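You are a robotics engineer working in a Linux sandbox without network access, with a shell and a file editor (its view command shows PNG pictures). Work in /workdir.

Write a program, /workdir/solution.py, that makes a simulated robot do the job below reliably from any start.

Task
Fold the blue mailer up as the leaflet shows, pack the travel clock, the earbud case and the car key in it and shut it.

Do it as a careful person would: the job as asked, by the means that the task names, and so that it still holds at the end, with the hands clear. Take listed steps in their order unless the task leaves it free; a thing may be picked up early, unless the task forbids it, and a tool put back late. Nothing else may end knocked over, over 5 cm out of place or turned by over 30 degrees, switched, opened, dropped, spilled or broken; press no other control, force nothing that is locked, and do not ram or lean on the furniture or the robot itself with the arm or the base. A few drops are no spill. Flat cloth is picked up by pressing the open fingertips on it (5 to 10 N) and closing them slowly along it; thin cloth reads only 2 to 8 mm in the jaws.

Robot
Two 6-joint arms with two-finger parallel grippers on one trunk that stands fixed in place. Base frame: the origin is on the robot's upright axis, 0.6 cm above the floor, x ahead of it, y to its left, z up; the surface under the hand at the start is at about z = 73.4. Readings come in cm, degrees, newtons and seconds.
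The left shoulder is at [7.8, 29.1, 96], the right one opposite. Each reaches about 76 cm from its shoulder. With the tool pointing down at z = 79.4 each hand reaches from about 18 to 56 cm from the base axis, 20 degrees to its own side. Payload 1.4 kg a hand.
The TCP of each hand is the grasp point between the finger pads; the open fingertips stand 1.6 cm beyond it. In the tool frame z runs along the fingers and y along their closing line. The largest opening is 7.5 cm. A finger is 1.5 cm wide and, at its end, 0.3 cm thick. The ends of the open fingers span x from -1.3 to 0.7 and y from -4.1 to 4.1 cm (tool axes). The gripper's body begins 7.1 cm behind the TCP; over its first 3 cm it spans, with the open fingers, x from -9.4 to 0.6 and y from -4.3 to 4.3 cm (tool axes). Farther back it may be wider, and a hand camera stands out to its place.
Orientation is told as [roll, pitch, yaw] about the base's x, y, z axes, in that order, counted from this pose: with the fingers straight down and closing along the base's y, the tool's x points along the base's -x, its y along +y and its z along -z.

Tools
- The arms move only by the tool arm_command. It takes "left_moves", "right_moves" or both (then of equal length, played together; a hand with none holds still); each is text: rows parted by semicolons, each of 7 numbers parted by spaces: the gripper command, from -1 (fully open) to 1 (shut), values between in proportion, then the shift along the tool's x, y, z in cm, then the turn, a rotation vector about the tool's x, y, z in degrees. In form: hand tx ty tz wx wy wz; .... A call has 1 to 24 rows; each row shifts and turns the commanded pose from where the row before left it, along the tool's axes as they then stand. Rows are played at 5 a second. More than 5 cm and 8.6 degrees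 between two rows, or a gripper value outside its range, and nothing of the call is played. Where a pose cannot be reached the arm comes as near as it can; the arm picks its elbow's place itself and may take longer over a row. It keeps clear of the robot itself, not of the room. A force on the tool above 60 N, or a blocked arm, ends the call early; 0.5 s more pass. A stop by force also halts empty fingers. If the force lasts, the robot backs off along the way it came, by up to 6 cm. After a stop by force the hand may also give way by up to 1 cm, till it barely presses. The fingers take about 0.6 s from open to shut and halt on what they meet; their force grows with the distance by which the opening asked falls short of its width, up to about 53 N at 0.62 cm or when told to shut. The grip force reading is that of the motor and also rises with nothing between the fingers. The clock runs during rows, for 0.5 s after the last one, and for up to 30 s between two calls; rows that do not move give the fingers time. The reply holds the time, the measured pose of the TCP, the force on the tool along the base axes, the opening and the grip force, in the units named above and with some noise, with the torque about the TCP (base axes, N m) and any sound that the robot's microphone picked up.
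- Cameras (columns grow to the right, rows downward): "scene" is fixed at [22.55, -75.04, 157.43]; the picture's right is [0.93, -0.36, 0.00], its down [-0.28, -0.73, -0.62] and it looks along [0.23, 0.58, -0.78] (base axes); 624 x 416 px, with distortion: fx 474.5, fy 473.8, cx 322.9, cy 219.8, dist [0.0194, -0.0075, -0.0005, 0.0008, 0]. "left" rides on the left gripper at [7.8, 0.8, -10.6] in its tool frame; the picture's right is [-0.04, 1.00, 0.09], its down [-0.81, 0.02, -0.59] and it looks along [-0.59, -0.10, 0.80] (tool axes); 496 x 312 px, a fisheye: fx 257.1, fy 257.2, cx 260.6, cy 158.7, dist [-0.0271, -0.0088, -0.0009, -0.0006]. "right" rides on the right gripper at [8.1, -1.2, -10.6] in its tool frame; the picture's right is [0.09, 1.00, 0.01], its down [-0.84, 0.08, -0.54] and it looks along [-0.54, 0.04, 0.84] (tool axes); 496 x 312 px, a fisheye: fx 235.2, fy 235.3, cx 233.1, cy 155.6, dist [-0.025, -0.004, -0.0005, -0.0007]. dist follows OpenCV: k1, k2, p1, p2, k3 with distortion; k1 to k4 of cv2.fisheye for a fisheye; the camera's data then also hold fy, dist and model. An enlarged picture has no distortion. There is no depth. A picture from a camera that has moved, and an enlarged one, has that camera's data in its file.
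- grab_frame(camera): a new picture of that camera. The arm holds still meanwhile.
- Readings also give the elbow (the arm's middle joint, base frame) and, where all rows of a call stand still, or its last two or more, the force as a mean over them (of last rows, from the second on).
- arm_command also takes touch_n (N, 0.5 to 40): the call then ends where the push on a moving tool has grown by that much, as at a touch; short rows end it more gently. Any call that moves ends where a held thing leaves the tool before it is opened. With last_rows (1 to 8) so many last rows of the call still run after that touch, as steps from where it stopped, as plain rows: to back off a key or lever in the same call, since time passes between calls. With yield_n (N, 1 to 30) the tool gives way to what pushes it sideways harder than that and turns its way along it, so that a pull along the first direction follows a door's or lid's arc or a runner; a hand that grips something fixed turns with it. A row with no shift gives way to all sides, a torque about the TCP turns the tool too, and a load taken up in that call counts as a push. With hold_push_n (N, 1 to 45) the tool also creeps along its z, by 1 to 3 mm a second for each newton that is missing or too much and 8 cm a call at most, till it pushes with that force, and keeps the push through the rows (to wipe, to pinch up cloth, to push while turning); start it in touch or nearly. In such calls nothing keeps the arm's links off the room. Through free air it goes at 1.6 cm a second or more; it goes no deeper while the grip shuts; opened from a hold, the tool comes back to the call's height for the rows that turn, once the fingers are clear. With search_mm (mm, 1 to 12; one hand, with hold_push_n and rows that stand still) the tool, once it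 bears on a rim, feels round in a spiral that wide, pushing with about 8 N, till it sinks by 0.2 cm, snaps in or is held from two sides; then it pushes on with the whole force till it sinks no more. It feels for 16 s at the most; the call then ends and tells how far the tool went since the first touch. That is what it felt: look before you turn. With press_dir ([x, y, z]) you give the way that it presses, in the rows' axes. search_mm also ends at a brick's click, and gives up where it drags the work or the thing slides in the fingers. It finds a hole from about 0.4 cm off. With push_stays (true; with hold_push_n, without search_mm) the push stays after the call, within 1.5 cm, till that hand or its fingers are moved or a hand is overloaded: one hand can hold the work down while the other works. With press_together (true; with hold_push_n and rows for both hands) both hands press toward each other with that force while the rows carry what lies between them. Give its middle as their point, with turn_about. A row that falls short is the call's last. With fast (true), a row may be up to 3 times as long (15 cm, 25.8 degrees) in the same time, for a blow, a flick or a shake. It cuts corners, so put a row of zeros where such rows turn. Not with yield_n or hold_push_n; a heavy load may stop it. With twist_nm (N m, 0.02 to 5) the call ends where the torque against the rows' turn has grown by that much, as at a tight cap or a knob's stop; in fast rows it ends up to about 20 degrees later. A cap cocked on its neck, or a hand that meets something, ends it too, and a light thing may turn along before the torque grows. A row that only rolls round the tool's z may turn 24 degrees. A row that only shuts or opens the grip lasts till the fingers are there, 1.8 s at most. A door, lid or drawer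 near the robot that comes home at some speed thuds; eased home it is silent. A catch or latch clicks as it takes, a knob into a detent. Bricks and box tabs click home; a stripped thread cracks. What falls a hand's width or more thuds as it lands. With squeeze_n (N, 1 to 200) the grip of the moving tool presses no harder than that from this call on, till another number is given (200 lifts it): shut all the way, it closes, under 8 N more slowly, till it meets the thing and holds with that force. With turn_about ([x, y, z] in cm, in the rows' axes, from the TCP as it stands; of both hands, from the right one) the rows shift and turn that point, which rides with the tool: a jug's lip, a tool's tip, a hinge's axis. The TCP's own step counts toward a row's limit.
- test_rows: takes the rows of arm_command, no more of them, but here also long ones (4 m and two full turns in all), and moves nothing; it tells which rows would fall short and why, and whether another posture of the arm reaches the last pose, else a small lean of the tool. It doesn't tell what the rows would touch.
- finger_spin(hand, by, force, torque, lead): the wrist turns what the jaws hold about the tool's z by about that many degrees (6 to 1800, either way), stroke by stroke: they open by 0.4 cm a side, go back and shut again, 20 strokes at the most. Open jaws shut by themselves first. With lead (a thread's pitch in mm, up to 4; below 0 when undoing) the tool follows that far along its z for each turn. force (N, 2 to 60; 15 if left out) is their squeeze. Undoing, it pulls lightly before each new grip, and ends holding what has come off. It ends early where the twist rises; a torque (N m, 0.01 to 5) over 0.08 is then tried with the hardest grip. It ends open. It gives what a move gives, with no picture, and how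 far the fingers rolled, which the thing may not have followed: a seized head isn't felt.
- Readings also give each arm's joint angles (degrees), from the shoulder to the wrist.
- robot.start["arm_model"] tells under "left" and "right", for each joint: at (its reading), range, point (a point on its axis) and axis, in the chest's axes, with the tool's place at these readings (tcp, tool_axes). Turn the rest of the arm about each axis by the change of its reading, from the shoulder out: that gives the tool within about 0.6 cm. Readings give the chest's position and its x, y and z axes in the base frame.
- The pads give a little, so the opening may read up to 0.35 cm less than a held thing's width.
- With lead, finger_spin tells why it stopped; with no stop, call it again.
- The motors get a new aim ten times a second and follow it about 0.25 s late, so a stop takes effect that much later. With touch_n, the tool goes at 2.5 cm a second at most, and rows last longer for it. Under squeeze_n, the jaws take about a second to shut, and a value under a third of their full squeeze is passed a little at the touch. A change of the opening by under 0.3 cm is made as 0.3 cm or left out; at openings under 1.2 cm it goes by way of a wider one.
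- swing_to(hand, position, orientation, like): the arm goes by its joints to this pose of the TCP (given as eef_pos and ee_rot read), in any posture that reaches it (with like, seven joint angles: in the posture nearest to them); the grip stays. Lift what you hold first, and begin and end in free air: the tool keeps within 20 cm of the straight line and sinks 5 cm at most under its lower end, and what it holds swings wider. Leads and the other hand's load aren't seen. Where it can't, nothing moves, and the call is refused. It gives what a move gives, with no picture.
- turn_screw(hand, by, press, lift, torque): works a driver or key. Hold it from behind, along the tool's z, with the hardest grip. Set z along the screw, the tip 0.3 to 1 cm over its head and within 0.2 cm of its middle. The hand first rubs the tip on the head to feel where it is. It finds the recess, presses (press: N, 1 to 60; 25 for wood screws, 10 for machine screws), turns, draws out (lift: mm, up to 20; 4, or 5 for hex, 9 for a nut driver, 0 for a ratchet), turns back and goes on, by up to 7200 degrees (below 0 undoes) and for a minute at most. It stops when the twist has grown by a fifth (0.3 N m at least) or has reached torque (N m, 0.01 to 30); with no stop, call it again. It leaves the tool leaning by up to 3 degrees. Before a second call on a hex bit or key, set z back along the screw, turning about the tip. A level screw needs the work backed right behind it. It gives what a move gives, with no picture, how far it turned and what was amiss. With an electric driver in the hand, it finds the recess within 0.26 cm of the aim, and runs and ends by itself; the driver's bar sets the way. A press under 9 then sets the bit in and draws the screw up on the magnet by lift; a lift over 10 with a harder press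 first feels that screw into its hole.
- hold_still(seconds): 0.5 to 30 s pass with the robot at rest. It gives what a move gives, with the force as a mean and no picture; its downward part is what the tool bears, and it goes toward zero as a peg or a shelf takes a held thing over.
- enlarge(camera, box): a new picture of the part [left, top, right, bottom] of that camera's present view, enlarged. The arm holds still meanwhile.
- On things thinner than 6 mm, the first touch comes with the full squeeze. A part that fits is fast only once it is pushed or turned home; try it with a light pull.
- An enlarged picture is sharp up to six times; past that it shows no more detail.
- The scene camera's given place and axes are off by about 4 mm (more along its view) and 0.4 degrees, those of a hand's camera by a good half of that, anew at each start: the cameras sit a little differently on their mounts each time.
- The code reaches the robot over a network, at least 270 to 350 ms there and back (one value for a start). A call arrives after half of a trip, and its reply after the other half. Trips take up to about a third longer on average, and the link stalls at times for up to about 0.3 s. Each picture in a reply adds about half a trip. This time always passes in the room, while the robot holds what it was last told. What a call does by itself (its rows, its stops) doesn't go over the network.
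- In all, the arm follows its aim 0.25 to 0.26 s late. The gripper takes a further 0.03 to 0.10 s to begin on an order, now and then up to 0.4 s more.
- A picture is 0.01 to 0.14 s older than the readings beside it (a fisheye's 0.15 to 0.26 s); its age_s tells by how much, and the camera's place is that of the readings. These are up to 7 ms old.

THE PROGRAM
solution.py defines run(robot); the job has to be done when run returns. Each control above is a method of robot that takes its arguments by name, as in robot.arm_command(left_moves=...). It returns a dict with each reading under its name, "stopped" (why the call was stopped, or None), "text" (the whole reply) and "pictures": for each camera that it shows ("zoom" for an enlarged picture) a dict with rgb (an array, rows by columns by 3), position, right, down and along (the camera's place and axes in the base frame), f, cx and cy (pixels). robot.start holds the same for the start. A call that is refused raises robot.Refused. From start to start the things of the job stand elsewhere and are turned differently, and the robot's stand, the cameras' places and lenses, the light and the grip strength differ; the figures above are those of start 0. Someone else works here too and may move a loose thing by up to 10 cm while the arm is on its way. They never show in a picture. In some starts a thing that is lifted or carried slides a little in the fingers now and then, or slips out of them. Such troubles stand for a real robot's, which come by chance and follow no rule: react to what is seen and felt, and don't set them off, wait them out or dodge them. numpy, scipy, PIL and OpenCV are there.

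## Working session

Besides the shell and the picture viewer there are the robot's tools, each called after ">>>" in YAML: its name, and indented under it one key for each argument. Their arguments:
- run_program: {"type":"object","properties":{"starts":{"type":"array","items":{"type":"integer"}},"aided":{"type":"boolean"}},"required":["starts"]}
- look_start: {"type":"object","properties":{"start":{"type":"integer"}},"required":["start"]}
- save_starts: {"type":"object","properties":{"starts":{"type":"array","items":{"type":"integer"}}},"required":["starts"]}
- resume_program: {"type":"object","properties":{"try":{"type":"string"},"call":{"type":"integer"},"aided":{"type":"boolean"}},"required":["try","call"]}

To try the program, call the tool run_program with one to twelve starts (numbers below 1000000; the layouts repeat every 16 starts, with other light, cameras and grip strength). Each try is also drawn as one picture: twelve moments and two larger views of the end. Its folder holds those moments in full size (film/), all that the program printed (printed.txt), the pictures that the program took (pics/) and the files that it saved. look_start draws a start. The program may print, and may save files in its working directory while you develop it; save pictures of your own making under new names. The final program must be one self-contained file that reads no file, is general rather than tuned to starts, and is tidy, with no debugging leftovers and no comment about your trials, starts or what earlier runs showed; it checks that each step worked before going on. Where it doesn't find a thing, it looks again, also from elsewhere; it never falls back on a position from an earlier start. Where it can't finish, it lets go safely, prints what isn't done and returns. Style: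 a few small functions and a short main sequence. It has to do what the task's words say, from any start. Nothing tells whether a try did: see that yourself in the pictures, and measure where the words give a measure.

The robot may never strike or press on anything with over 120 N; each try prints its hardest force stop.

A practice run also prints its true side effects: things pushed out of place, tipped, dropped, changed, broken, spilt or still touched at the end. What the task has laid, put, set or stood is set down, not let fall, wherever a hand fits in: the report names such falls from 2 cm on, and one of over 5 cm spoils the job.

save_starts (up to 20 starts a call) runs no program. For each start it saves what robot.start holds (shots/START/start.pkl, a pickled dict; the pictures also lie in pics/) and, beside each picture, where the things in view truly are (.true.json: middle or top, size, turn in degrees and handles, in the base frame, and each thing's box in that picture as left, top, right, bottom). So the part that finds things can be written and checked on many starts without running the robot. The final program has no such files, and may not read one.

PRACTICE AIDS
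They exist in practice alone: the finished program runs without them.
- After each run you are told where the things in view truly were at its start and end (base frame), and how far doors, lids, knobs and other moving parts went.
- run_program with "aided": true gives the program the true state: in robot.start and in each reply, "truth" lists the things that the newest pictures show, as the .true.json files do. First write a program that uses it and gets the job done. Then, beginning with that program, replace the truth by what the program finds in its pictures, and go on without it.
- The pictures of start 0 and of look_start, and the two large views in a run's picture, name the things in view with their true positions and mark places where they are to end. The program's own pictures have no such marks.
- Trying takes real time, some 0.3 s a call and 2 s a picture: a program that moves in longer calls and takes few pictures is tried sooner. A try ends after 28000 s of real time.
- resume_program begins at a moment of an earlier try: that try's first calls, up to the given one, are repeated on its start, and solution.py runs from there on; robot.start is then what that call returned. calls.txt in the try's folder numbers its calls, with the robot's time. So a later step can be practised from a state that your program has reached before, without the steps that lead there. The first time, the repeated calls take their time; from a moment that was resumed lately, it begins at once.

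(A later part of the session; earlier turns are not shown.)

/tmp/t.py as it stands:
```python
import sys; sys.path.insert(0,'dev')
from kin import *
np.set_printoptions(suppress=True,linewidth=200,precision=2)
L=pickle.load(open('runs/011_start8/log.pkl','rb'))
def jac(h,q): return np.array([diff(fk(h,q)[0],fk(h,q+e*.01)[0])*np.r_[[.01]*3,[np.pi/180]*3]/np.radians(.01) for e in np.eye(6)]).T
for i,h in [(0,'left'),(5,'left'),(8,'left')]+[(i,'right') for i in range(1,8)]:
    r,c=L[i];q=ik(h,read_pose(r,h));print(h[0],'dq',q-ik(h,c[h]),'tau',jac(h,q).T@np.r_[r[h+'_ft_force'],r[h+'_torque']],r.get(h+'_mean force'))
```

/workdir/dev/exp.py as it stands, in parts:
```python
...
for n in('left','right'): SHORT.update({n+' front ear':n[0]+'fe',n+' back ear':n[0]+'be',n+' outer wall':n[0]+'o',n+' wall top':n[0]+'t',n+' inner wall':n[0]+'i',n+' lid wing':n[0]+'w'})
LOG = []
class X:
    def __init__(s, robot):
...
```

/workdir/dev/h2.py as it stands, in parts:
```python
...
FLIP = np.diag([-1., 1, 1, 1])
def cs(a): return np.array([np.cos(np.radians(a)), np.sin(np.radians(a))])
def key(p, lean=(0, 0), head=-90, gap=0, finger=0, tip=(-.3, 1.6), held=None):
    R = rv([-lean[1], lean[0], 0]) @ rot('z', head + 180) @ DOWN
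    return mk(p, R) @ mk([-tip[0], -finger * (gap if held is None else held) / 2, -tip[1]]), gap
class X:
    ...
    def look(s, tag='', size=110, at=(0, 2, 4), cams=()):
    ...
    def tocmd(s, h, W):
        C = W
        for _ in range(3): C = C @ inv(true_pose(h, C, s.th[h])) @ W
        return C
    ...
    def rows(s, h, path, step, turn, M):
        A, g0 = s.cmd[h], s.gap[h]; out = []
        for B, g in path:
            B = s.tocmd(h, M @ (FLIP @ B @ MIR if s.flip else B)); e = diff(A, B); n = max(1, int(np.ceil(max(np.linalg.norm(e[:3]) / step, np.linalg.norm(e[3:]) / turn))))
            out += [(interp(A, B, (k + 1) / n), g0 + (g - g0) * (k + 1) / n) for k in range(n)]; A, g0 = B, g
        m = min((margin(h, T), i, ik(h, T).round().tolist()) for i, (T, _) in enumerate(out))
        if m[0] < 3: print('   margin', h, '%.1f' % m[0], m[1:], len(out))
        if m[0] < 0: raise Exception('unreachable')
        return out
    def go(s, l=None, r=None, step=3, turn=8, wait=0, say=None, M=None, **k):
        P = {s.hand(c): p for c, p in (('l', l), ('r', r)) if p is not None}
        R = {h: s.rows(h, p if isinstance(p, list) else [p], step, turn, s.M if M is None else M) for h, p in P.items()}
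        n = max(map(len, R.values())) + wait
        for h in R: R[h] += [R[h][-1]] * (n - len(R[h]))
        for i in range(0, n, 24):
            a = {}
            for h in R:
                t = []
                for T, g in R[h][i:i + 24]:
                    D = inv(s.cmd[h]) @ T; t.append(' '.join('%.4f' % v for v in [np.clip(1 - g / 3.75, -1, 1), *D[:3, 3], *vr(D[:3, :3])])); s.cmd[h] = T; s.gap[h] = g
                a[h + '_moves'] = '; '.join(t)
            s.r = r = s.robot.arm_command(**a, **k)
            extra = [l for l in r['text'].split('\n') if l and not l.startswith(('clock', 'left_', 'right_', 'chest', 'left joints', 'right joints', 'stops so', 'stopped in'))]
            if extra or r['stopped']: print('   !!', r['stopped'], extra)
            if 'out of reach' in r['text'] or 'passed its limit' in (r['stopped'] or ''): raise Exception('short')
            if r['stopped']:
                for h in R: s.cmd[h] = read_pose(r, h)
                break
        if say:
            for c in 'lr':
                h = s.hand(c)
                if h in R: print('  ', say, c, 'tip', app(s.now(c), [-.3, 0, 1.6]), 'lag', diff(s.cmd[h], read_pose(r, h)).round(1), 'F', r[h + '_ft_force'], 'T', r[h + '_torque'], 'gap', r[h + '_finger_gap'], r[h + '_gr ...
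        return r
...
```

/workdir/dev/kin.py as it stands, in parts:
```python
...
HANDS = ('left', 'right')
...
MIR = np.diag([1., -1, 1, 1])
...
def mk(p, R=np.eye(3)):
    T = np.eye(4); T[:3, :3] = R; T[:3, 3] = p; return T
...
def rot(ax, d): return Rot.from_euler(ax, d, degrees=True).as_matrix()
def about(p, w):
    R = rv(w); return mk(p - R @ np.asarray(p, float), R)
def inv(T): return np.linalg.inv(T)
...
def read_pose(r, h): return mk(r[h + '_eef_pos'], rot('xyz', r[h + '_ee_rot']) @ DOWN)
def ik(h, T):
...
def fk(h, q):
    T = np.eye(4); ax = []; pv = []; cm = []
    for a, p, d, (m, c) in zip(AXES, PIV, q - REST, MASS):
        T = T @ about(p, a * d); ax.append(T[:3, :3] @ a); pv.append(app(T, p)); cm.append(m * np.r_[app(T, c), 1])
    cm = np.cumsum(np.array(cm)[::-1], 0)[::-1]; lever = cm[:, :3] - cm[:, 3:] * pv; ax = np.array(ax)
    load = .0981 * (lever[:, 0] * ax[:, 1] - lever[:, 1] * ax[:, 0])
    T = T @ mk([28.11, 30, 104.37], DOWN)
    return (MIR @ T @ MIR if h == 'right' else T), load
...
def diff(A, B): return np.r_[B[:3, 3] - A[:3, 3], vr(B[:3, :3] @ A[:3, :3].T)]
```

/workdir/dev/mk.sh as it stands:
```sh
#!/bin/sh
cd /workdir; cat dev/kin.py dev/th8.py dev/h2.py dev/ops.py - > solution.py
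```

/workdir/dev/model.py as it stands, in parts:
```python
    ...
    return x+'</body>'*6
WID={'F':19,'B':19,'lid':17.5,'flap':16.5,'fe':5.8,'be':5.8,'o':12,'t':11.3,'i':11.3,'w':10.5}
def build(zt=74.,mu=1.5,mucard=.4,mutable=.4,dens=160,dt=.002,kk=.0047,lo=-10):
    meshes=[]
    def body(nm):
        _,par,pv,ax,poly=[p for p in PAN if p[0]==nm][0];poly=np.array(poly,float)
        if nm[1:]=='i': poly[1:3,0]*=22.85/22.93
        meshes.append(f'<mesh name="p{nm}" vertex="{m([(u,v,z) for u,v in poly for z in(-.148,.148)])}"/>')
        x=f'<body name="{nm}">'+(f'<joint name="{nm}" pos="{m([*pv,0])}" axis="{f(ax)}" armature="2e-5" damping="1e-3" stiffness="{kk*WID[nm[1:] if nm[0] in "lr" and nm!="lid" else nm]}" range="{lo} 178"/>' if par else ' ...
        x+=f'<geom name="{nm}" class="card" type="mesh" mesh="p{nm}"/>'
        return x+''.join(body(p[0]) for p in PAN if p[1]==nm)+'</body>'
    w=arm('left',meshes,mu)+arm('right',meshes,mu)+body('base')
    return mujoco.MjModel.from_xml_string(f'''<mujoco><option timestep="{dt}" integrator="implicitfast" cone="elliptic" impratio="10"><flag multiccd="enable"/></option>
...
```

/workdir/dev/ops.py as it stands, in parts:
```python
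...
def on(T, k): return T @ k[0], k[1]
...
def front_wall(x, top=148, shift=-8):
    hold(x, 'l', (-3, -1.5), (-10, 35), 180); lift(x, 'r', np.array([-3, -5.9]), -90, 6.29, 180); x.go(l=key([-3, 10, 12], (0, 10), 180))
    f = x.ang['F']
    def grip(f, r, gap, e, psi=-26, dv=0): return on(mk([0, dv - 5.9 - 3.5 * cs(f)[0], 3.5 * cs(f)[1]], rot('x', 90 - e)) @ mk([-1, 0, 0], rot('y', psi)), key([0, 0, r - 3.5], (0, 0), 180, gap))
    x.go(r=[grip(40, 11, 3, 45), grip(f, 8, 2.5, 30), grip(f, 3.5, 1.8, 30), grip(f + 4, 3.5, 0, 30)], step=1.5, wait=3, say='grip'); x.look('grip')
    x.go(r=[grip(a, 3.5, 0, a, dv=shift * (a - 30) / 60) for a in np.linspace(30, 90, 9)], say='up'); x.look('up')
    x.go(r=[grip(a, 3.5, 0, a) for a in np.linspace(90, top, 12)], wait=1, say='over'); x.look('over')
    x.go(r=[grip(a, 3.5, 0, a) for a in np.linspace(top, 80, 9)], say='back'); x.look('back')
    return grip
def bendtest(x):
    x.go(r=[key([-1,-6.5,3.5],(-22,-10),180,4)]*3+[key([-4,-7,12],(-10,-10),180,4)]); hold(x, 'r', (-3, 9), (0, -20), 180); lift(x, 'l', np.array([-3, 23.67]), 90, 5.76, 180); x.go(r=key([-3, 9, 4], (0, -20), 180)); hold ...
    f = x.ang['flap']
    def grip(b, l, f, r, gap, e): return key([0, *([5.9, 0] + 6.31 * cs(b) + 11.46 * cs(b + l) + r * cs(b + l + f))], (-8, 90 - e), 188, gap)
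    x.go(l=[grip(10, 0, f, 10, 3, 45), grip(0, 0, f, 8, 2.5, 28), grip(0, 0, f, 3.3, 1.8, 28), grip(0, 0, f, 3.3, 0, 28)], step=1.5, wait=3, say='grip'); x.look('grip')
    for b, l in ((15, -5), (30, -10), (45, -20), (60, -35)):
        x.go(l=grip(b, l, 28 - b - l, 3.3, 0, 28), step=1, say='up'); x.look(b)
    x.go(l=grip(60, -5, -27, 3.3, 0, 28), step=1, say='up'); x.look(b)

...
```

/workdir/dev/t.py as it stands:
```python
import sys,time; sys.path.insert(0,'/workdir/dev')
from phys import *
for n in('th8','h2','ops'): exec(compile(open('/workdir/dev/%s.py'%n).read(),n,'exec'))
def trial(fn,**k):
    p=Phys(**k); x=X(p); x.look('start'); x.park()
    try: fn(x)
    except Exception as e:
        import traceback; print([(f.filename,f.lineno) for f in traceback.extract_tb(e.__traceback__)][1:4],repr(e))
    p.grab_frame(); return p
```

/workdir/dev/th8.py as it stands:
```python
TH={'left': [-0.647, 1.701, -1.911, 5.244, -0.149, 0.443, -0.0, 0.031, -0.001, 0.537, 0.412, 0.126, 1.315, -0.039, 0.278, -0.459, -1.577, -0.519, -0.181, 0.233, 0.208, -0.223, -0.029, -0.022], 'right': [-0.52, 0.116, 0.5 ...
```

```bash
cd /workdir/dev && cat >> kin.py <<'E'
KP = np.array([80, 80, 80, 10, 10, 10.])
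def loaded(h, T, F, at=(-.3, 0, 1.6)):
    if not np.any(F): return T
    F = np.r_[F, 0, 0, 0][:6]; q = ik(h, T); A = fk(h, q)[0]; E = mk(at)
    J = np.array([diff(A @ E, fk(h, q + .1 * d)[0] @ E) for d in np.eye(6)]) * 10 * ([.573] * 3 + [1] * 3)
    return fk(h, q + np.degrees(J @ F / KP))[0] @ inv(A) @ T
E
python3 - <<'E'
s=open('/workdir/dev/h2.py').read()
s=s.replace("""        for B, g in path:
            B = s.tocmd(h, M @ (FLIP @ B @ MIR if s.flip else B));""","""        for B, g, *F in path:
            F = np.r_[F[0] if F else [0, 0, 0], 0, 0, 0][:6] * ([-1, 1, 1, 1, -1, -1] if s.flip else 1)
            B = loaded(h, s.tocmd(h, M @ (FLIP @ B @ MIR if s.flip else B)), (F.reshape(2, 3) @ M[:3, :3].T).ravel());""")
open('/workdir/dev/h2.py','w').write(s)
E
cat >> ops.py <<'E'
def hold(x, c, p, lean, head, F=15):
    x.go(**{c: [key([*p, z], lean, head) for z in (9, 2, 1, .5)] + [key([*p, 0], lean, head) + ([0, 0, -f],) for f in np.linspace(0, F, 4)]}, wait=1, say='hold'); x.look('held')
def lift(x, c, hinge, out, length, head, top=60, lean=9, gap=4, push=6):
    d = cs(out); f = -1 if cs(head - 90) @ d < 0 else 1; before = dict(x.ang)
    k = lambda r, z, Fr=0, Fz=0: key([*(hinge + r * d), z], lean * d, head, gap, f) + ([*Fr * d, Fz],)
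    x.go(**{c: [k(length + .4, 10), k(length + .4, 1)]}, wait=1)
    x.go(**{c: [k(length + .4, -.2, 0, -5)] * 2 + [k(length - .2, -.2, -push, -z) for z in np.linspace(5, 1, 4)]}, step=.4, wait=1, say='edge')
    x.go(**{c: [k(*((length - .2) * cs(a) - [0, .2]), *-push * cs(a)) for a in (0, 1, 2, 3, 5, 7, 10, 15, 20)]}, say='20'); x.look('20')
    x.go(**{c: [k(*((length - .2) * cs(a) - [0, .2]), *-push * cs(a - 10)) for a in np.linspace(25, top, 8)]}, say='top'); x.look('top')
    x.go(**{c: [k(*(length + 2.5) * cs(top - 20)), k(length + 2, 9)]}); x.look('rel')
    assert max(x.ang[n] - before.get(n, 0) for n in x.ang) > 10
E
./mk.sh <<'E'
def run(robot):
    x = X(robot); x.look(); x.flip = True; x.look()
    try: front_wall(x); bendtest(x)
    except Exception as e: print(repr(e))
E
python3 - <<'E'
from t import *
def fn(x):
    front_wall(x); bendtest(x)
p=trial(fn,xy=(39,-4.7),yaw=-3,ang=dict(ri=61))
E
```

```text
LOOK start [39.  -4.7] 73.5 -3.0 tilt 0 ri=61
   hold l tip [-3.07 -1.44  0.38] lag [  4.   -5.6   6.3 -14.8  -6.3  -0.6] F  T [0.0, 0.02, -0.02] gap -0.04 -1.9
    [f31] l_fing+0:base=17.6
LOOK held [39.02 -4.8 ] 73.51 -2.9 tilt 0 
   edge r tip [ -3.32 -10.17   0.2 ] lag [-1.2 -2.9 -0.5 -7.   2.5 -0.4] F  T [0.02, -0.01, 0.01] gap 4.06 2.9
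   20 r tip [-3.31 -9.95  1.81] lag [-1.1 -2.8 -0.8 -6.3  2.2 -0.4] F  T [0.02, -0.01, 0.01] gap 4.05 2.8
    [f73] l_fing+0:base=18.2 r_fing-0:table=6.4 r_fing-0:F=5.9
LOOK 20 [39.03 -4.75] 73.5 -2.9 tilt 0 F=15
   top r tip [-3.32 -7.89  5.04] lag [-0.7 -2.3  0.1 -4.8  1.5 -0.1] F  T [0.02, -0.01, 0.01] gap 4.04 2.0
    [f82] l_fing+0:base=23.6 r_fing-0:F=7.6
LOOK top [39.05 -4.66] 73.5 -3.0 tilt 0 F=50
    [f87] l_fing+0:base=18.3
LOOK rel [39.06 -4.64] 73.51 -3.0 tilt 0 F=22
   grip r tip [-1.22 -9.08  1.4 ] lag [-0.2 -0.  -0.1  0.1  0.4  0.2] F  T [0.02, -0.01, 0.01] gap 0.0 0.0
    [f112] l_fing+0:base=18.0 NEAR r_cam:chest=1.1
LOOK grip [38.21 -1.27] 73.5 -5.8 tilt 0 
   up r tip [ -0.87 -13.47   3.6 ] lag [ 0.2  0.4  0.1  1.3 -0.4  0. ] F  T [0.02, -0.01, 0.01] gap -0.0 -0.0
    [f123] r_fing+0:F=0.6
LOOK up [38.91  0.23] 73.51 -5.8 tilt 0 
   margin right -35.7 (14, [56.0, 105.0, -4.0, 124.0, 138.0, 68.0]) 15
[('<stdin>', 3), ('ops', 66), ('h2', 56)] Exception('unreachable')
```

```bash
cd /workdir/dev && cat >> ops.py <<'E'
def hold(x, c, p, lean, head, F=12):
    x.go(**{c: [key([*p, z], lean, head) for z in (9, 2, 1, .5)] + [key([*p, 0], lean, head) + ([0, 0, -f],) for f in np.linspace(0, F, 4)]}, wait=1, say='hold'); x.look('held')
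    return lambda: x.go(**{c: [key([*p, z], lean, head) for z in (0, 0, 1, 9)]})
E
python3 - <<'E'
s=open('/workdir/dev/ops.py').read()
s=s.replace("hold(x, 'l', (-3, -1.5), (-10, 35), 180); lift(x, 'r', np.array([-3, -5.9]), -90, 6.29, 180);","off = hold(x, 'l', (-3, -1.5), (-5, 28), 180); lift(x, 'r', np.array([-3, -5.9]), -90, 6.29, 180); off();")
s=s.replace("hold(x, 'r', (-3, 9), (0, -20), 180); lift(x, 'l', np.array([-3, 23.67]), 90, 5.76, 180); x.go(r=key([-3, 9, 4], (0, -20), 180));","off = hold(x, 'r', (-3, 16), (-10, -30), 180); lift(x, 'l', np.array([-3, 23.67]), 90, 5.76, 180); off();")
open('/workdir/dev/ops.py','w').write(s)
E
./mk.sh <<'E'
def run(robot):
    x = X(robot); x.look(); x.flip = True; x.look()
    try: front_wall(x); bendtest(x)
    except Exception as e: print(repr(e))
E
python3 - <<'E' | cut -c1-150 | tail -n 22
from t import *
def fn(x):
    front_wall(x); bendtest(x)
p=trial(fn,xy=(39,-4.7),yaw=-3,ang=dict(ri=61))
E
```

```text
LOOK rel [ 43.19 -11.3 ] 73.52 -4.9 tilt 0 flap=22
   hold r tip [-3.15 -0.54  0.34] lag [ 2.9  2.3  3.2  6.5 -5.  -0.2] F  T [0.02, -0.01, 0.01] gap -0.02 -0.9
    [f267] r_fing-0:lid=9.3 r_fing-0:base=15.9
LOOK held [ 43.2  -11.27] 73.51 -5.0 tilt 0 rbe=-0
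   grip l tip [ 0.   26.81  1.56] lag [ 0.   0.1  0.3 -0.9 -2.3 -1. ] F  T [0.0, 0.02, -0.02] gap 0.34 17.6
    [f285] r_fing-0:base=15.7 l_fing+0:flap=19.3 l_fing-0:flap=18.6
LOOK grip [ 43.54 -11.51] 73.51 -5.3 tilt 0 flap=26
   up l tip [ 0.05 26.46  4.67] lag [ 0.1  0.3 -0.5  0.4 -3.3 -1.3] F  T [0.0, 0.02, -0.02] gap 0.32 16.2
    [f291] l_fing+0:flap=16.9 l_fing-0:flap=16.5 r_fing-0:base=14.7
LOOK 15 [ 43.74 -11.69] 73.5 -6.0 tilt 0 B=4 flap=15 lid=9
   up l tip [ 0.06 25.37  8.16] lag [ 0.1  0.3 -0.5  0.6 -3.3 -1.3] F  T [0.0, 0.02, -0.02] gap 0.32 16.3
    [f296] l_fing+0:flap=12.3 l_fing-0:flap=17.0 r_fing-0:base=14.9
LOOK 30 [ 43.91 -11.81] 73.5 -6.8 tilt 0 B=9 flap=-0 lid=19
   up l tip [ 0.03 24.12 10.31] lag [ 0.1  0.5 -0.5  0.9 -3.1 -1.2] F  T [0.0, 0.02, -0.02] gap 0.33 16.8
    [f300] l_fing+0:flap=12.3 l_fing-0:flap=20.6 r_fing-0:base=14.3
LOOK 45 [ 44.06 -11.93] 73.5 -7.6 tilt 0 B=12 flap=-10 lid=26
   up l tip [ 0.05 23.1  11.32] lag [ 0.1  0.7 -0.5  1.1 -3.1 -0.9] F  T [0.0, 0.02, -0.02] gap 0.34 17.4
    [f303] l_fing+0:flap=10.0 l_fing-0:flap=17.3 r_fing-0:base=14.2
LOOK 60 [ 44.23 -12.2 ] 73.51 -8.3 tilt 0 flap=-16 lid=32
   up l tip [-0.04 19.23 16.19] lag [ 0.   0.7 -0.2  0.8 -2.7 -0.9] F  T [0.0, 0.02, -0.02] gap 0.36 18.3
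    [f311] l_fing+0:flap=16.8 l_fing-0:flap=18.7 r_fing-0:base=15.3
LOOK 60 [ 44.3  -12.34] 73.51 -9.2 tilt 0 B=62 flap=-22 lid=-12
```

>>> resume_program:
  try: "021_start8"
  call: 17
  aided: true

```text
start 8: the program ran to its end; ended at 69 s after 19 calls; force stops 0; side effects: lp box front is still touched; picture: runs/029_start8/film.png
truly, at the start (base frame, cm): blue mailer middle [40.1, 9.6, 73.5], turned -112.0 degrees; travel clock middle [52.6, 41.3, 74.2], turned -87.0 degrees; blue mailer inside top [40.5, 9.4, 73.7], turned -112.0 degrees; earbud case middle [25.8, 42.6, 74.5], turned -94.0 degrees; car key middle [44.0, -30.2, 74.2], turned -148.0 degrees; blue mailer left front ear middle [36.5, 24.2, 73.5], turned to -0.0 degrees (shut 90.0, open 0.0); blue mailer left wall top middle [46.4, 24.8, 73.5], turned to 0.0 degrees (shut 90.0, open 0.0); blue mailer left inner wall middle [47.7, 28.0, 73.5], turned to 0.0 degrees (shut 90.0, open 0.0); blue mailer left outer wall middle [45.1, 21.6, 73.5], turned to -0.0 degrees (shut 90.0, open 0.0); blue mailer front wall middle [31.8, 13.0, 73.5], turned to 0.0 degrees (shut 90.0, open 0.0); blue mailer left back ear middle [53.0, 17.4, 73.5], turned to 0.0 degrees (shut 90.0, open 0.0); blue mailer right inner wall middle [32.6, -8.9, 73.5], turned to 0.0 degrees (shut 90.0, open 0.0); blue mailer right front ear middle [27.3, 1.7, 73.5], turned to -0.0 degrees (shut 90.0, open 0.0); blue mailer back wall middle [48.5, 6.1, 73.5], turned to -0.0 degrees (shut 90.0, open 0.0); blue mailer right wall top middle [33.9, -5.7, 73.5], turned to 0.0 degrees (shut 90.0, open 0.0); blue mailer right outer wall middle [35.2, -2.5, 73.5], turned to -0.0 degrees (shut 90.0, open 0.0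)
truly, at the end (base frame, cm): blue mailer middle [40.8, 4.0, 73.5], turned -180.0 degrees; travel clock middle [52.6, 41.3, 74.2], turned -87.0 degrees; blue mailer inside top [40.8, 3.6, 73.7], turned -180.0 degrees; earbud case middle [25.8, 42.6, 74.5], turned -94.0 degrees; car key middle [44.2, -31.6, 74.2], turned -151.0 degrees; blue mailer front wall middle [40.8, 12.3, 75.5], turned to 40.2 degrees (shut 90.0, open 0.0); blue mailer right front ear middle [28.7, 12.2, 75.5], turned to 0.0 degrees (shut 90.0, open 0.0); blue mailer back wall middle [40.9, -5.1, 73.5], turned to -0.0 degrees (shut 90.0, open 0.0); blue mailer right back ear middle [28.8, -5.0, 73.5], turned to 0.2 degrees (shut 90.0, open 0.0); blue mailer right outer wall middle [27.8, 3.9, 73.5], turned to 0.0 degrees (shut 90.0, open 0.0); blue mailer left front ear middle [52.9, 12.2, 75.5], turned to -0.0 degrees (shut 90.0, open 0.0); blue mailer lid middle [40.9, -14.0, 73.5], turned to 0.0 degrees (shut 90.0, open 0.0); blue mailer right lid wing middle [29.9, -14.1, 73.5], turned to 0.1 degrees (shut 90.0, open 0.0); blue mailer right wall top middle [24.4, 3.9, 73.5], turned to -0.0 degrees (shut 90.0, open 0.0); blue mailer left outer wall middle [53.8, 4.0, 73.5], turned to 0.0 degrees (shut 90.0, open 0.0); blue mailer right inner wall middle [20.9, 3.9, 73.5], turned to -0.0 degrees (shut 90.0, open 0.0)
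truly, parts that move: blue mailer left front ear turns from 90 (shut) to 0 (open) degrees: -0 at the start, -0 to -0 on the way, -0 at the end; blue mailer left wall top turns from 90 (shut) to 0 (open) degrees: 0 at the start, 0 to 0 on the way, 0 at the end; blue mailer left inner wall turns from 90 (shut) to 0 (open) degrees: 0 at the start, 0 to 0 on the way, 0 at the end; blue mailer left outer wall turns from 90 (shut) to 0 (open) degrees: -0 at the start, -0 to 0.9 on the way, 0 at the end; blue mailer front wall turns from 90 (shut) to 0 (open) degrees: 0 at the start, 0 to 45 on the way, 40.2 at the end; blue mailer left back ear turns from 90 (shut) to 0 (open) degrees: 0 at the start, 0 to 0 on the way, 0 at the end; blue mailer right inner wall turns from 90 (shut) to 0 (open) degrees: 0 at the start, 0 to 0 on the way, -0 at the end; blue mailer right front ear turns from 90 (shut) to 0 (open) degrees: -0 at the start, -0 to -0 on the way, 0 at the end
LOOK  [39.   4.7] 73.5 -177.1 tilt 0 
LOOK  [39.   4.7] 73.5 -177.1 tilt 0 
   hold l tip [-3.77 -0.89 -1.01] lag [ 1.6  3.2  3.3 10.4 -0.6 -0.5] F [3.4, -12.4, 37.6] T [0.21, 0.02, 0.11] gap 0.0 35.7
LOOK held [39.    4.68] 73.5 -177.3 tilt 0 
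   edge r tip [-3.27 -9.65  0.3 ] lag [-1.2  2.5 -0.6  6.3  2.2  0.2] F [0.8, 6.4, 1.1] T [0.24, 0.02, 0.05] gap 4.1 3.4
   20 r tip [-3.3  -9.47  1.93] lag [-1.   2.3 -0.8  5.8  2.1 -0. ] F [-0.4, 6.1, -2.6] T [0.11, 0.05, 0.04] gap 4.1 3.9
LOOK 20 [39.    4.68] 73.5 -177.3 tilt 0 F=14
   top r tip [-3.46 -7.84  4.74] lag [-0.6  2.1 -0.3  5.4  0.9 -0.4] F [-1.8, 7.4, 1.0] T [0.13, -0.07, 0.03] gap 4.06 2.5
LOOK top [39.    4.68] 73.5 -177.3 tilt 0 F=45
LOOK rel [39.    4.68] 73.5 -177.3 tilt 0 F=19
   grip r tip [-1.1  -9.07  1.69] lag [-0.1 -0.   0.3 -1.5 -0.  -0.1] F [-0.9, 1.9, 1.2] T [-0.24, 0.03, 0.03] gap 0.26 50.5
LOOK grip [39.76  2.32] 73.5 -177.9 tilt 0 F=23
   up r tip [ -0.51 -12.1    4.07] lag [ 0.5 -1.7  0.6 -5.4 -0.9 -0. ] F [-1.6, -1.0, 3.8] T [-0.36, 0.09, -0.07] gap 0.51 50.9
LOOK up [40.84  4.  ] 73.5 -179.9 tilt 0 F=40
   margin left -3.3 (13, [54.0, 83.0, 38.0, 91.0, 143.0, 57.0]) 14
Exception('unreachable')
```

```bash
cd /workdir/dev && sed -i 's/KP = np.array(\[80, 80, 80, 10, 10, 10.\])/KP = np.array([80, 80, 80, 40, 10, 10.])/' kin.py && python3 - <<'E'
s=open('/workdir/dev/h2.py').read()
s=s.replace("            extra = [l","            LOG.append([(h, s.cmd[h], read_pose(r, h), r[h + '_ft_force'], r[h + '_torque']) for h in HANDS]); hasattr(s.robot, 'frames') and isinstance(s.robot.frames, list) or pickle.dump(LOG, open('log.pkl', 'wb'))\n            extra = [l")
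s="LOG = []\n"+s
open('/workdir/dev/h2.py','w').write(s)
E
cat >> ops.py <<'E'
def front_wall(x, top=148, shift=-8, psi=-26):
    off = hold(x, 'l', (-3, -1.5), (-5, 28), 180); lift(x, 'r', np.array([-3, -5.9]), -90, 6.29, 180, top=70)
    f = x.ang['F']
    def grip(f, r, gap, e, dv=0, m=0): return on(mk([0, dv - 5.9 - r * cs(f)[0], r * cs(f)[1]], rot('x', 90 - e)) @ mk([-2, 0, 0], rot('y', psi)), key([0, 0, 0], (0, 0), 180, gap)) + ([0, 0, 0, -m, 0, 0],)
    x.go(r=[grip(40, 11, 3, 45), grip(f + 2, 8, 3, 33), grip(f + 4, 5, 3, 33), grip(f + 8, 2.5, 2, 33), grip(f + 8, 2.5, 0, 33)], step=1.2, wait=3, say='grip'); x.look('grip')
    off(); x.go(l=key([-3, 14, 12], (0, 10), 180))
    x.go(r=[grip(a, 2.5, 0, a, dv=shift * (a - 33) / 27) for a in np.linspace(33, 60, 9)], wait=3, say='up'); x.look('up')
    x.go(r=[grip(a, 2.5, 0, a) for a in np.linspace(60, 90, 6)], wait=3, say='up'); x.look('up')
    x.go(r=[grip(a, 2.5, 0, a) for a in np.linspace(90, 120, 6)], wait=3, say='up'); x.look('up')
    x.go(r=[grip(a, 2.5, 0, a) for a in np.linspace(120, top, 6)], wait=3, say='over'); x.look('over')
    x.go(r=[grip(a, 2.5, 0, a) for a in np.linspace(top, 120, 6)], wait=3, say='back'); x.look('back')
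    x.go(r=[grip(a, 2.5, 0, a) for a in np.linspace(120, 80, 6)], wait=3, say='back'); x.look('back')
    return grip
E
./mk.sh <<'E'
def run(robot):
    x = X(robot); x.look(); x.flip = True; x.look()
    try: front_wall(x); bendtest(x)
    except Exception as e: print(repr(e))
E
sed -i 's/^KP=.*//' phys.py; sed -i 's/kk=.0047/kk=.04/' model.py
python3 - <<'E' | cut -c1-110 | grep -v '^    .f' | head -n 30
from t import *
def fn(x):
    front_wall(x); bendtest(x)
p=trial(fn,xy=(39,-4.7),yaw=-3,ang=dict(ri=61))
E
```

```text
LOOK start [39.  -4.7] 73.5 -3.0 tilt 0 ri=61
   hold l tip [-2.8  -1.56  0.32] lag [ 1.7 -3.3  4.6 -8.7 -1.7 -0.3] F  T [0.0, 0.02, -0.02] gap -0.02 -1.3
LOOK held [39.  -4.7] 73.51 -3.0 tilt 0 
   edge r tip [ -3.1  -10.12   0.2 ] lag [-0.  -2.5 -0.6 -5.9 -0.5 -0.3] F  T [0.02, -0.01, 0.01] gap 4.06 3.0
   20 r tip [-3.11 -9.95  1.64] lag [ 0.1 -2.4 -1.  -5.3 -0.5 -0.3] F  T [0.02, -0.01, 0.01] gap 4.05 2.7
LOOK 20 [39.01 -4.62] 73.51 -3.0 tilt 0 F=13
   top r tip [-3.17 -8.53  4.33] lag [ 0.3 -2.9 -0.9 -6.2 -0.9  0.1] F  T [0.02, -0.01, 0.01] gap 4.06 3.3
LOOK top [39.01 -4.58] 73.51 -3.0 tilt 0 F=41
LOOK rel [39.02 -4.56] 73.51 -3.0 tilt 0 F=18
   grip r tip [-1.87 -8.32  1.58] lag [ 0.1 -0.2  0.5  0.9 -0.4  0. ] F  T [0.02, -0.01, 0.01] gap 0.29 15.1
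LOOK grip [39.09 -4.41] 73.51 -2.5 tilt 0 F=32
   up r tip [ -2.19 -13.57   3.21] lag [-0.1  1.5  1.   4.7 -0.1  2. ] F  T [0.02, -0.01, 0.01] gap 0.29 15.0
LOOK up [ 38.42 -10.31] 73.89 -0.6 tilt 4 B=4 F=52
   up r tip [-1.9  -4.41  3.16] lag [0.1 1.4 0.7 3.9 0.1 1.5] F  T [0.02, -0.01, 0.01] gap 0.3 15.5
LOOK up [38.4  -8.53] 73.6 1.0 tilt 1 B=1 F=85
   up r tip [-1.69 -3.61  2.86] lag [ 0.3  1.   0.7  2.5 -0.1  0.4] F  T [0.02, -0.01, 0.01] gap 0.33 16.7
LOOK up [38.69 -7.53] 73.6 1.4 tilt 1 F=116
   over r tip [-1.62 -3.29  2.95] lag [ 0.4  0.5  1.6  0.5 -0.   0.6] F  T [0.02, -0.01, 0.01] gap 0.43 21.8
LOOK over [39.05 -7.3 ] 74.12 2.0 tilt 6 B=6 F=139 lfe=-6 rfe=-6
   back r tip [-1.63 -4.28  2.82] lag [ 0.3  0.4  0.6  0.7 -0.7  0.2] F  T [0.02, -0.01, 0.01] gap 0.29 15.0
LOOK back [39.4  -7.11] 73.63 1.8 tilt 1 B=1 F=118 lfe=0 rfe=0
   back r tip [-1.27 -6.39  2.94] lag [ 0.7 -0.   0.4 -0.1 -1.4 -1.1] F  T [0.02, -0.01, 0.01] gap 0.29 15.0
LOOK back [40.17 -7.1 ] 73.51 0.9 tilt 0 B=0 F=80
   hold r tip [-2.84 16.09  0.37] lag [ 2.   3.6  5.2  9.  -2.6  0.5] F  T [0.02, -0.01, 0.01] gap -0.03 -1.3
LOOK held [40.17 -7.09] 73.52 0.9 tilt 0 F=77
   edge l tip [-3.15 27.37  0.2 ] lag [ 0.   2.6 -0.4  6.2 -0.5  0.3] F  T [0.0, 0.02, -0.02] gap 4.06 2.9
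   20 l tip [-3.16 27.22  1.49] lag [ 0.2  2.5 -0.8  5.6 -0.6  0.2] F  T [0.0, 0.02, -0.02] gap 4.05 2.8
LOOK 20 [40.17 -7.17] 73.51 0.9 tilt 0 flap=12
   top l tip [-3.26 26.13  3.78] lag [ 0.3  2.7 -0.8  6.  -0.9 -0.1] F  T [0.0, 0.02, -0.02] gap 4.06 3.0
LOOK top [40.2  -7.21] 73.51 1.0 tilt 0 flap=38
```

>>> resume_program:
  try: "021_start8"
  call: 17
  aided: true

```text
start 8: the program ran to its end; ended at 57 s after 13 calls; force stops 0; side effects: lp box is still touched; picture: runs/030_start8/film.png
truly, at the start (base frame, cm): blue mailer middle [40.1, 9.6, 73.5], turned -112.0 degrees; travel clock middle [52.6, 41.3, 74.2], turned -87.0 degrees; blue mailer inside top [40.5, 9.4, 73.7], turned -112.0 degrees; earbud case middle [25.8, 42.6, 74.5], turned -94.0 degrees; car key middle [44.0, -30.2, 74.2], turned -148.0 degrees; blue mailer left front ear middle [36.5, 24.2, 73.5], turned to -0.0 degrees (shut 90.0, open 0.0); blue mailer left wall top middle [46.4, 24.8, 73.5], turned to 0.0 degrees (shut 90.0, open 0.0); blue mailer left inner wall middle [47.7, 28.0, 73.5], turned to 0.0 degrees (shut 90.0, open 0.0); blue mailer left outer wall middle [45.1, 21.6, 73.5], turned to -0.0 degrees (shut 90.0, open 0.0); blue mailer front wall middle [31.8, 13.0, 73.5], turned to 0.0 degrees (shut 90.0, open 0.0); blue mailer left back ear middle [53.0, 17.4, 73.5], turned to 0.0 degrees (shut 90.0, open 0.0); blue mailer right inner wall middle [32.6, -8.9, 73.5], turned to 0.0 degrees (shut 90.0, open 0.0); blue mailer right front ear middle [27.3, 1.7, 73.5], turned to -0.0 degrees (shut 90.0, open 0.0); blue mailer back wall middle [48.5, 6.1, 73.5], turned to -0.0 degrees (shut 90.0, open 0.0); blue mailer right wall top middle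 [33.9, -5.7, 73.5], turned to 0.0 degrees (shut 90.0, open 0.0); blue mailer right outer wall middle [35.2, -2.5, 73.5], turned to -0.0 degrees (shut 90.0, open 0.0)
truly, at the end (base frame, cm): blue mailer middle [39.0, 4.7, 73.5], turned -177.0 degrees; travel clock middle [52.6, 41.3, 74.2], turned -87.0 degrees; blue mailer inside top [39.0, 4.3, 73.7], turned -177.0 degrees; earbud case middle [25.8, 42.6, 74.5], turned -94.0 degrees; car key middle [44.0, -30.2, 74.2], turned -148.0 degrees; blue mailer front wall middle [38.6, 13.7, 74.0], turned to 8.8 degrees (shut 90.0, open 0.0); blue mailer right outer wall middle [26.0, 4.1, 73.5], turned to 0.0 degrees (shut 90.0, open 0.0); blue mailer back wall middle [39.4, -4.4, 73.5], turned to -0.0 degrees (shut 90.0, open 0.0); blue mailer right front ear middle [26.5, 13.0, 74.0], turned to 0.0 degrees (shut 90.0, open 0.0); blue mailer right back ear middle [27.3, -4.8, 73.5], turned to 0.0 degrees (shut 90.0, open 0.0); blue mailer right wall top middle [22.5, 3.9, 73.5], turned to 0.0 degrees (shut 90.0, open 0.0); blue mailer left outer wall middle [52.0, 5.3, 73.6], turned to 0.9 degrees (shut 90.0, open 0.0); blue mailer right inner wall middle [19.1, 3.8, 73.5], turned to 0.0 degrees (shut 90.0, open 0.0); blue mailer left front ear middle [50.7, 14.1, 74.0], turned to 0.0 degrees (shut 90.0, open 0.0); blue mailer left back ear middle [51.5, -3.7, 73.5], turned to 0.0 degrees (shut 90.0, open 0.0); blue mailer lid middle [39.8, -13.2, 73.5], turned to 0.0 degrees (shut 90.0, open 0.0)
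truly, parts that move: blue mailer left front ear turns from 90 (shut) to 0 (open) degrees: -0 at the start, -0 to -0 on the way, 0 at the end; blue mailer left wall top turns from 90 (shut) to 0 (open) degrees: 0 at the start, 0 to 0 on the way, 0 at the end; blue mailer left inner wall turns from 90 (shut) to 0 (open) degrees: 0 at the start, 0 to 0 on the way, 0 at the end; blue mailer left outer wall turns from 90 (shut) to 0 (open) degrees: -0 at the start, -0 to 0.9 on the way, 0.9 at the end; blue mailer front wall turns from 90 (shut) to 0 (open) degrees: 0 at the start, 0 to 15.6 on the way, 8.8 at the end; blue mailer left back ear turns from 90 (shut) to 0 (open) degrees: 0 at the start, 0 to 0 on the way, 0 at the end; blue mailer right inner wall turns from 90 (shut) to 0 (open) degrees: 0 at the start, 0 to 0 on the way, 0 at the end; blue mailer right front ear turns from 90 (shut) to 0 (open) degrees: -0 at the start, -0 to -0 on the way, 0 at the end
LOOK  [39.   4.7] 73.5 -177.1 tilt 0 
LOOK  [39.   4.7] 73.5 -177.1 tilt 0 
   hold l tip [-3.67 -0.99 -0.98] lag [ 0.9  2.6  3.2  9.4  1.  -0.2] F [1.3, -15.4, 39.3] T [0.19, 0.03, 0.13] gap 0.0 35.7
LOOK held [39.    4.68] 73.5 -177.3 tilt 0 
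   edge r tip [-3.61 -9.67  0.4 ] lag [-0.5  2.  -0.5  5.4  0.4  0.1] F [2.0, 6.0, -0.8] T [0.11, 0.01, -0.01] gap 4.06 3.1
   20 r tip [-3.59 -9.48  2.05] lag [-0.3  1.9 -0.7  5.   0.6 -0.3] F [-0.9, 5.1, -3.5] T [0.07, 0.01, 0.03] gap 4.06 3.3
LOOK 20 [39.    4.68] 73.5 -177.3 tilt 0 F=16
   top r tip [-3.58 -5.49  5.34] lag [ 0.1  0.   0.1 -0.8  0.   0.4] F [-1.2, 1.3, 0.3] T [-0.02, -0.05, -0.01] gap 4.03 0.1
LOOK top [39.    4.68] 73.5 -177.3 tilt 0 F=9
LOOK rel [39.   4.7] 73.5 -177.1 tilt 0 
AssertionError()
```

```bash
cd /workdir/dev && cat > /tmp/k.py <<'E'
import sys; sys.path.insert(0,'/workdir/dev')
from kin import *
import glob
np.set_printoptions(suppress=True,linewidth=200,precision=2)
for f in glob.glob('/workdir/runs/%s*/**/log.pkl'%sys.argv[1],recursive=True):
  for c in pickle.load(open(f,'rb')):
    for h,C,T,F,Tq in c:
        if np.linalg.norm(F)<4: continue
        q=ik(h,T);A=fk(h,q)[0];J=np.array([diff(A,fk(h,q+.1*d)[0]) for d in np.eye(6)])*10*([.573]*3+[1]*3)
        tau=-J@np.r_[F,Tq];dq=ik(h,C)-q
        print(h[0],'dq',dq,'tau',tau,'k',(tau/np.radians(dq)).round())
E
python3 /tmp/k.py 030
```

```text
r dq [ 0.94  2.64  0.57  2.43  7.81 -1.36] tau [ 4.82 14.84  5.33 -0.43  1.67 -0.06] k [296. 322. 535. -10.  12.   3.]
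r dq [ 0.95  2.54  0.75  2.23  7.91 -1.48] tau [ 4.9  15.41  5.95 -0.16  1.74 -0.17] k [294. 347. 452.  -4.  13.   6.]
l dq [ 0.53  0.08 -0.44 -2.34 -4.7   1.11] tau [ 2.02 -0.38 -0.36 -0.14 -1.15  0.28] k [ 219. -290.   47.    4.   14.   14.]
r dq [ 0.98  2.58  0.64  2.37  7.99 -1.7 ] tau [ 4.86 15.8   6.19 -0.1   1.82 -0.21] k [285. 351. 552.  -2.  13.   7.]
l dq [ 0.64 -0.64  0.11 -2.21 -4.18  1.47] tau [ 1.33 -1.63 -1.78 -0.65 -0.9   0.22] k [ 118.  146. -898.   17.   12.    9.]
r dq [ 0.98  2.58  0.64  2.37  7.99 -1.7 ] tau [ 4.87 15.76  6.41  0.08  1.79 -0.24] k [286. 350. 572.   2.  13.   8.]
r dq [ 0.96  2.54  0.68  2.37  7.98 -1.72] tau [ 4.34 15.24  6.03 -0.05  1.85 -0.23] k [260. 343. 506.  -1.  13.   8.]
r dq [ 1.    2.55  0.64  2.42  8.1  -1.82] tau [ 5.41 15.81  6.14 -0.13  1.66 -0.22] k [309. 356. 548.  -3.  12.   7.]
```

```bash
cd /workdir/runs && for i in 016 017; do echo == $i; cut -c1-170 ${i}_start8/printed.txt | tail -n 17; done
```

```text
== 016
LOOK start [40.14  9.58] 73.5 -112.4 tilt 0 
   !! None ["right hand out of reach, approached as far as the arm can: row 7 (row 7: the arm would meet the robot's body; short by 0.5 cm and 1.0 degrees)"]
Traceback (most recent call last):
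  File "solution.py", line 132, in run
    x.go('right', fork(25, 28), g=-1)
    ~~~~^^^^^^^^^^^^^^^^^^^^^^^^^^^^^
  File "solution.py", line 99, in go
    def go(s, h, path, g=None, step=3, turn=8, wait=0, say=None, **k): return s.both({h: path}, {h: g}, step, turn, wait, say, **k)
                                                                              ~~~~~~^^^^^^^^^^^^^^^^^^^^^^^^^^^^^^^^^^^^^^^^^^^^^^^
  File "solution.py", line 115, in both
    if 'out of reach' in r['text'] or 'passed its limit' in (r['stopped'] or ''): raise Exception('short')
                                                                                  ^^^^^^^^^^^^^^^^^^^^^^^^
Exception: short
== 017
   f r tip [ 7.71 -8.97  6.13] lag [ 0.05  0.05  0.2   0.48 -0.25  0.08] F [-1.1, -0.9, 1.0] gap 7.49 0.0
LOOK 70 [39.76  8.47] 73.5 -109.9 tilt 0 rfe=5
LOOK rel [39.76  8.47] 73.5 -109.9 tilt 0 rfe=5
   f r tip [ 6.26 -9.08  6.25] lag [-0.01  0.16  0.09  0.51 -0.11  0.29] F [-0.9, -0.7, 0.9] gap 7.49 0.1
LOOK 90 [39.76  8.47] 73.5 -109.9 tilt 0 rfe=5
LOOK rel [39.76  8.47] 73.5 -109.9 tilt 0 rfe=5
   f r tip [ 5.08 -9.09  6.1 ] lag [-0.09 -0.01  0.17  0.72  0.22  0.16] F [-1.7, -1.6, 0.7] gap 7.49 0.0
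LOOK 110 [39.76  8.47] 73.5 -109.9 tilt 0 rfe=5
LOOK rel [39.76  8.47] 73.5 -109.9 tilt 0 rfe=5
LOOK 30s [39.76  8.47] 73.5 -109.9 tilt 0 rfe=5
LOOK 120s [39.76  8.47] 73.5 -109.9 tilt 0 rfe=5
   f r tip [ 4.14 -9.11  5.54] lag [-0.1   0.01  0.11  0.13  0.36  0.35] F [-1.1, -1.4, 0.8] gap 7.49 0.1
LOOK 125 [39.76  8.44] 73.5 -110.0 tilt 0 rfe=5
LOOK rel [39.76  8.45] 73.5 -110.0 tilt 0 rfe=5
   f r tip [ 3.48 -9.14  4.74] lag [-0.16 -0.09  0.01  0.37  0.26  0.21] F [-0.1, -2.0, 1.6] gap 7.49 0.1
LOOK 140 [39.76  8.44] 73.5 -110.0 tilt 0 rfe=5
LOOK rel [39.76  8.45] 73.5 -110.0 tilt 0 rfe=5
```

```bash
cd /workdir/runs && cut -c1-170 018_start8/printed.txt | tail -n 20 | grep -v 'LOOK rel'
```

```text
   a l tip [11.68 -9.    1.7 ] lag [-0.27 -0.17  0.88 -0.98  1.59 -0.15] F [3.1, 4.1, 14.6] gap 5.7 1.5
LOOK 35 [39.96  9.62] 73.5 -111.1 tilt 0 rfe=44
   f r tip [ 8.09 -9.15  5.81] lag [-0.25 -0.24 -0.08 -0.61  0.18  0.41] F [-0.7, -2.2, -0.4] gap 7.49 0.1
LOOK 70 [39.9  9.4] 73.6 -110.9 tilt 1 rfe=69
   f r tip [ 6.8  -9.13  6.18] lag [-0.26 -0.32  0.04 -0.37  0.05  0.23] F [-1.2, -2.1, -1.4] gap 7.49 0.1
LOOK 90 [39.86  9.41] 73.6 -110.6 tilt 0 rfe=86
   f r tip [ 5.32 -9.13  6.06] lag [-0.21 -0.22  0.15  0.16  0.52  0.26] F [-1.7, -1.4, 2.0] gap 7.49 0.1
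LOOK 110 [39.82  9.32] 73.5 -110.9 tilt 0 rfe=107
LOOK 30s [39.8   9.32] 73.5 -110.9 tilt 0 rfe=57
LOOK 120s [39.8   9.32] 73.5 -110.9 tilt 0 rfe=57
   f r tip [ 4.25 -9.07  5.65] lag [-0.1  -0.11  0.22  0.03  0.48  0.3 ] F [-0.6, -1.6, 1.4] gap 7.49 0.2
LOOK 125 [39.8   9.32] 73.5 -110.9 tilt 0 rfe=124
   f r tip [ 3.45 -9.11  4.95] lag [-0.13 -0.07  0.22  0.4   0.04  0.23] F [-0.1, -2.2, 2.0] gap 7.49 0.1
LOOK 140 [39.8  9.3] 73.5 -110.9 tilt 0 rfe=139
```

```bash
cd /workdir/dev && sed -i 's/^KP = .*/KP = np.array([206, 226, 257, 11, 11, 8.4])/' kin.py && python3 - <<'E'
s=open('/workdir/dev/model.py').read()
s=s.replace("WID={'F':19,'B':19,'lid':17.5,'flap':16.5,'fe':5.8,'be':5.8,'o':12,'t':11.3,'i':11.3,'w':10.5}","WID={'F':.85,'B':.85,'lid':.2,'flap':.08,'fe':.025,'be':.025,'o':.5,'t':.06,'i':.06,'w':.05}").replace("kk=.04","kk=1").replace('damping="1e-3" stiffness','damping="3e-3" stiffness')
open('/workdir/dev/model.py','w').write(s)
E
cat > ops.py <<'E'
HINGE = {'F': (None, (0, -5.9), -90), 'B': (None, (0, 5.9), 90), 'lid': ('B', (0, 12.21), 90), 'flap': ('lid', (0, 23.67), 90)}
for n, m, o in (('l', -1, 180), ('r', 1, 0)):
    HINGE.update({n + 'fe': ('F', (9.48 * m, -9), o), n + 'be': ('B', (9.48 * m, 9), o), n + 'o': (None, (9.83 * m, 0), o), n + 't': (n + 'o', (16.12 * m, 0), o), n + 'i': (n + 't', (16.82 * m, 0), o), n + 'w': ('lid', (8.69 * m, 19), o)})
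def fold(name, **ang):
    if name is None: return np.eye(4)
    up, p, o = HINGE[name]; return fold(up, **ang) @ about([*p, 0], np.r_[cs(o - 90), 0] * ang.get(name, 0))
def on(T, k): return (T @ k[0],) + tuple(k[1:])
def hold(x, c, p, lean, head, F=20):
    x.go(**{c: [key([*p, z], lean, head) for z in (9, 2, 1, .5)] + [key([*p, .15], lean, head) + ([0, 0, -f],) for f in np.linspace(0, F, 4)]}, wait=1, say='hold'); x.look('held')
    return lambda: x.go(**{c: [key([*p, z], lean, head) for z in (0, 0, 1, 9)]})
def lift(x, c, hinge, out, length, head, top=60, lean=7, gap=4, push=8, ft=5):
    d = cs(out); f = -1 if cs(head - 90) @ d < 0 else 1; before = dict(x.ang)
    k = lambda r, z, Fr=0, Fz=0: key([*(hinge + r * d), z], lean * d, head, gap, f) + ([*Fr * d, Fz],)
    x.go(**{c: [k(length + .4, 10), k(length + .4, 1)]}, wait=1)
    x.go(**{c: [k(length + .4, -.15, 0, -7)] * 2 + [k(length, -.15, -push, -z) for z in np.linspace(7, 4, 4)]}, step=.5, wait=1, say='edge')
    x.go(**{c: [k(*(length * cs(a) - [0, .15]), *(-push * cs(a) + ft * min(1, a / 30) * cs(a + 90))) for a in np.linspace(0, top, 9)]}, say='top'); x.look('top')
    x.go(**{c: [k(*(length + 2.5) * cs(top - 20)), k(length + 2, 9)]}); x.look('rel')
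    assert max(x.ang[n] - before.get(n, 0) for n in x.ang) > 10
def gripF(f, r=2.5, gap=0, e=None, dv=0, m=0, psi=-26, dz=0): return on(mk([0, dv - 5.9 - r * cs(f)[0], dz + r * cs(f)[1]], rot('x', 90 - (f if e is None else e))) @ mk([-2, 0, 0], rot('y', psi)), key([0, 0, 0], (0, 0), 180, gap)) + ([0, 0, 0, -m, 0, 0],)
def front_wall(x, top=148, shift=-8):
    off = hold(x, 'l', (-3, -1.5), (-5, 28), 180); lift(x, 'r', np.array([-3, -5.9]), -90, 6.29, 180, top=65)
    f = x.ang['F']; grip = gripF
    x.go(r=[grip(40, 11, 3, 45), grip(f + 2, 8, 3, 33), grip(f + 3, 5, 3, 33), grip(f + 4, 2.5, 2, 33), grip(f + 4, 2.5, 0, 33)], step=1.2, wait=3, say='grip'); x.look('grip')
    off(); x.go(l=key([-3, 14, 12], (0, 10), 180))
    x.go(r=[grip(a, dv=shift * (a - 33) / 27) for a in np.linspace(33, 60, 9)], wait=3, say='up'); x.look('up')
    for a0, a1 in ((60, 90), (90, 120), (120, top), (top, 120), (120, 80)):
        x.go(r=[grip(a) for a in np.linspace(a0, a1, 6)], wait=3, say=a1); x.look()
E
./mk.sh <<'E'
def run(robot):
    x = X(robot); x.look(); x.flip = True; x.look()
    try:
        front_wall(x)
        x.go(r=gripF(80, dz=8), wait=3, say='air'); M = x.M; x.look('air'); x.M = M
    except Exception as e: print(repr(e))
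E
```

```text
(no output)
```

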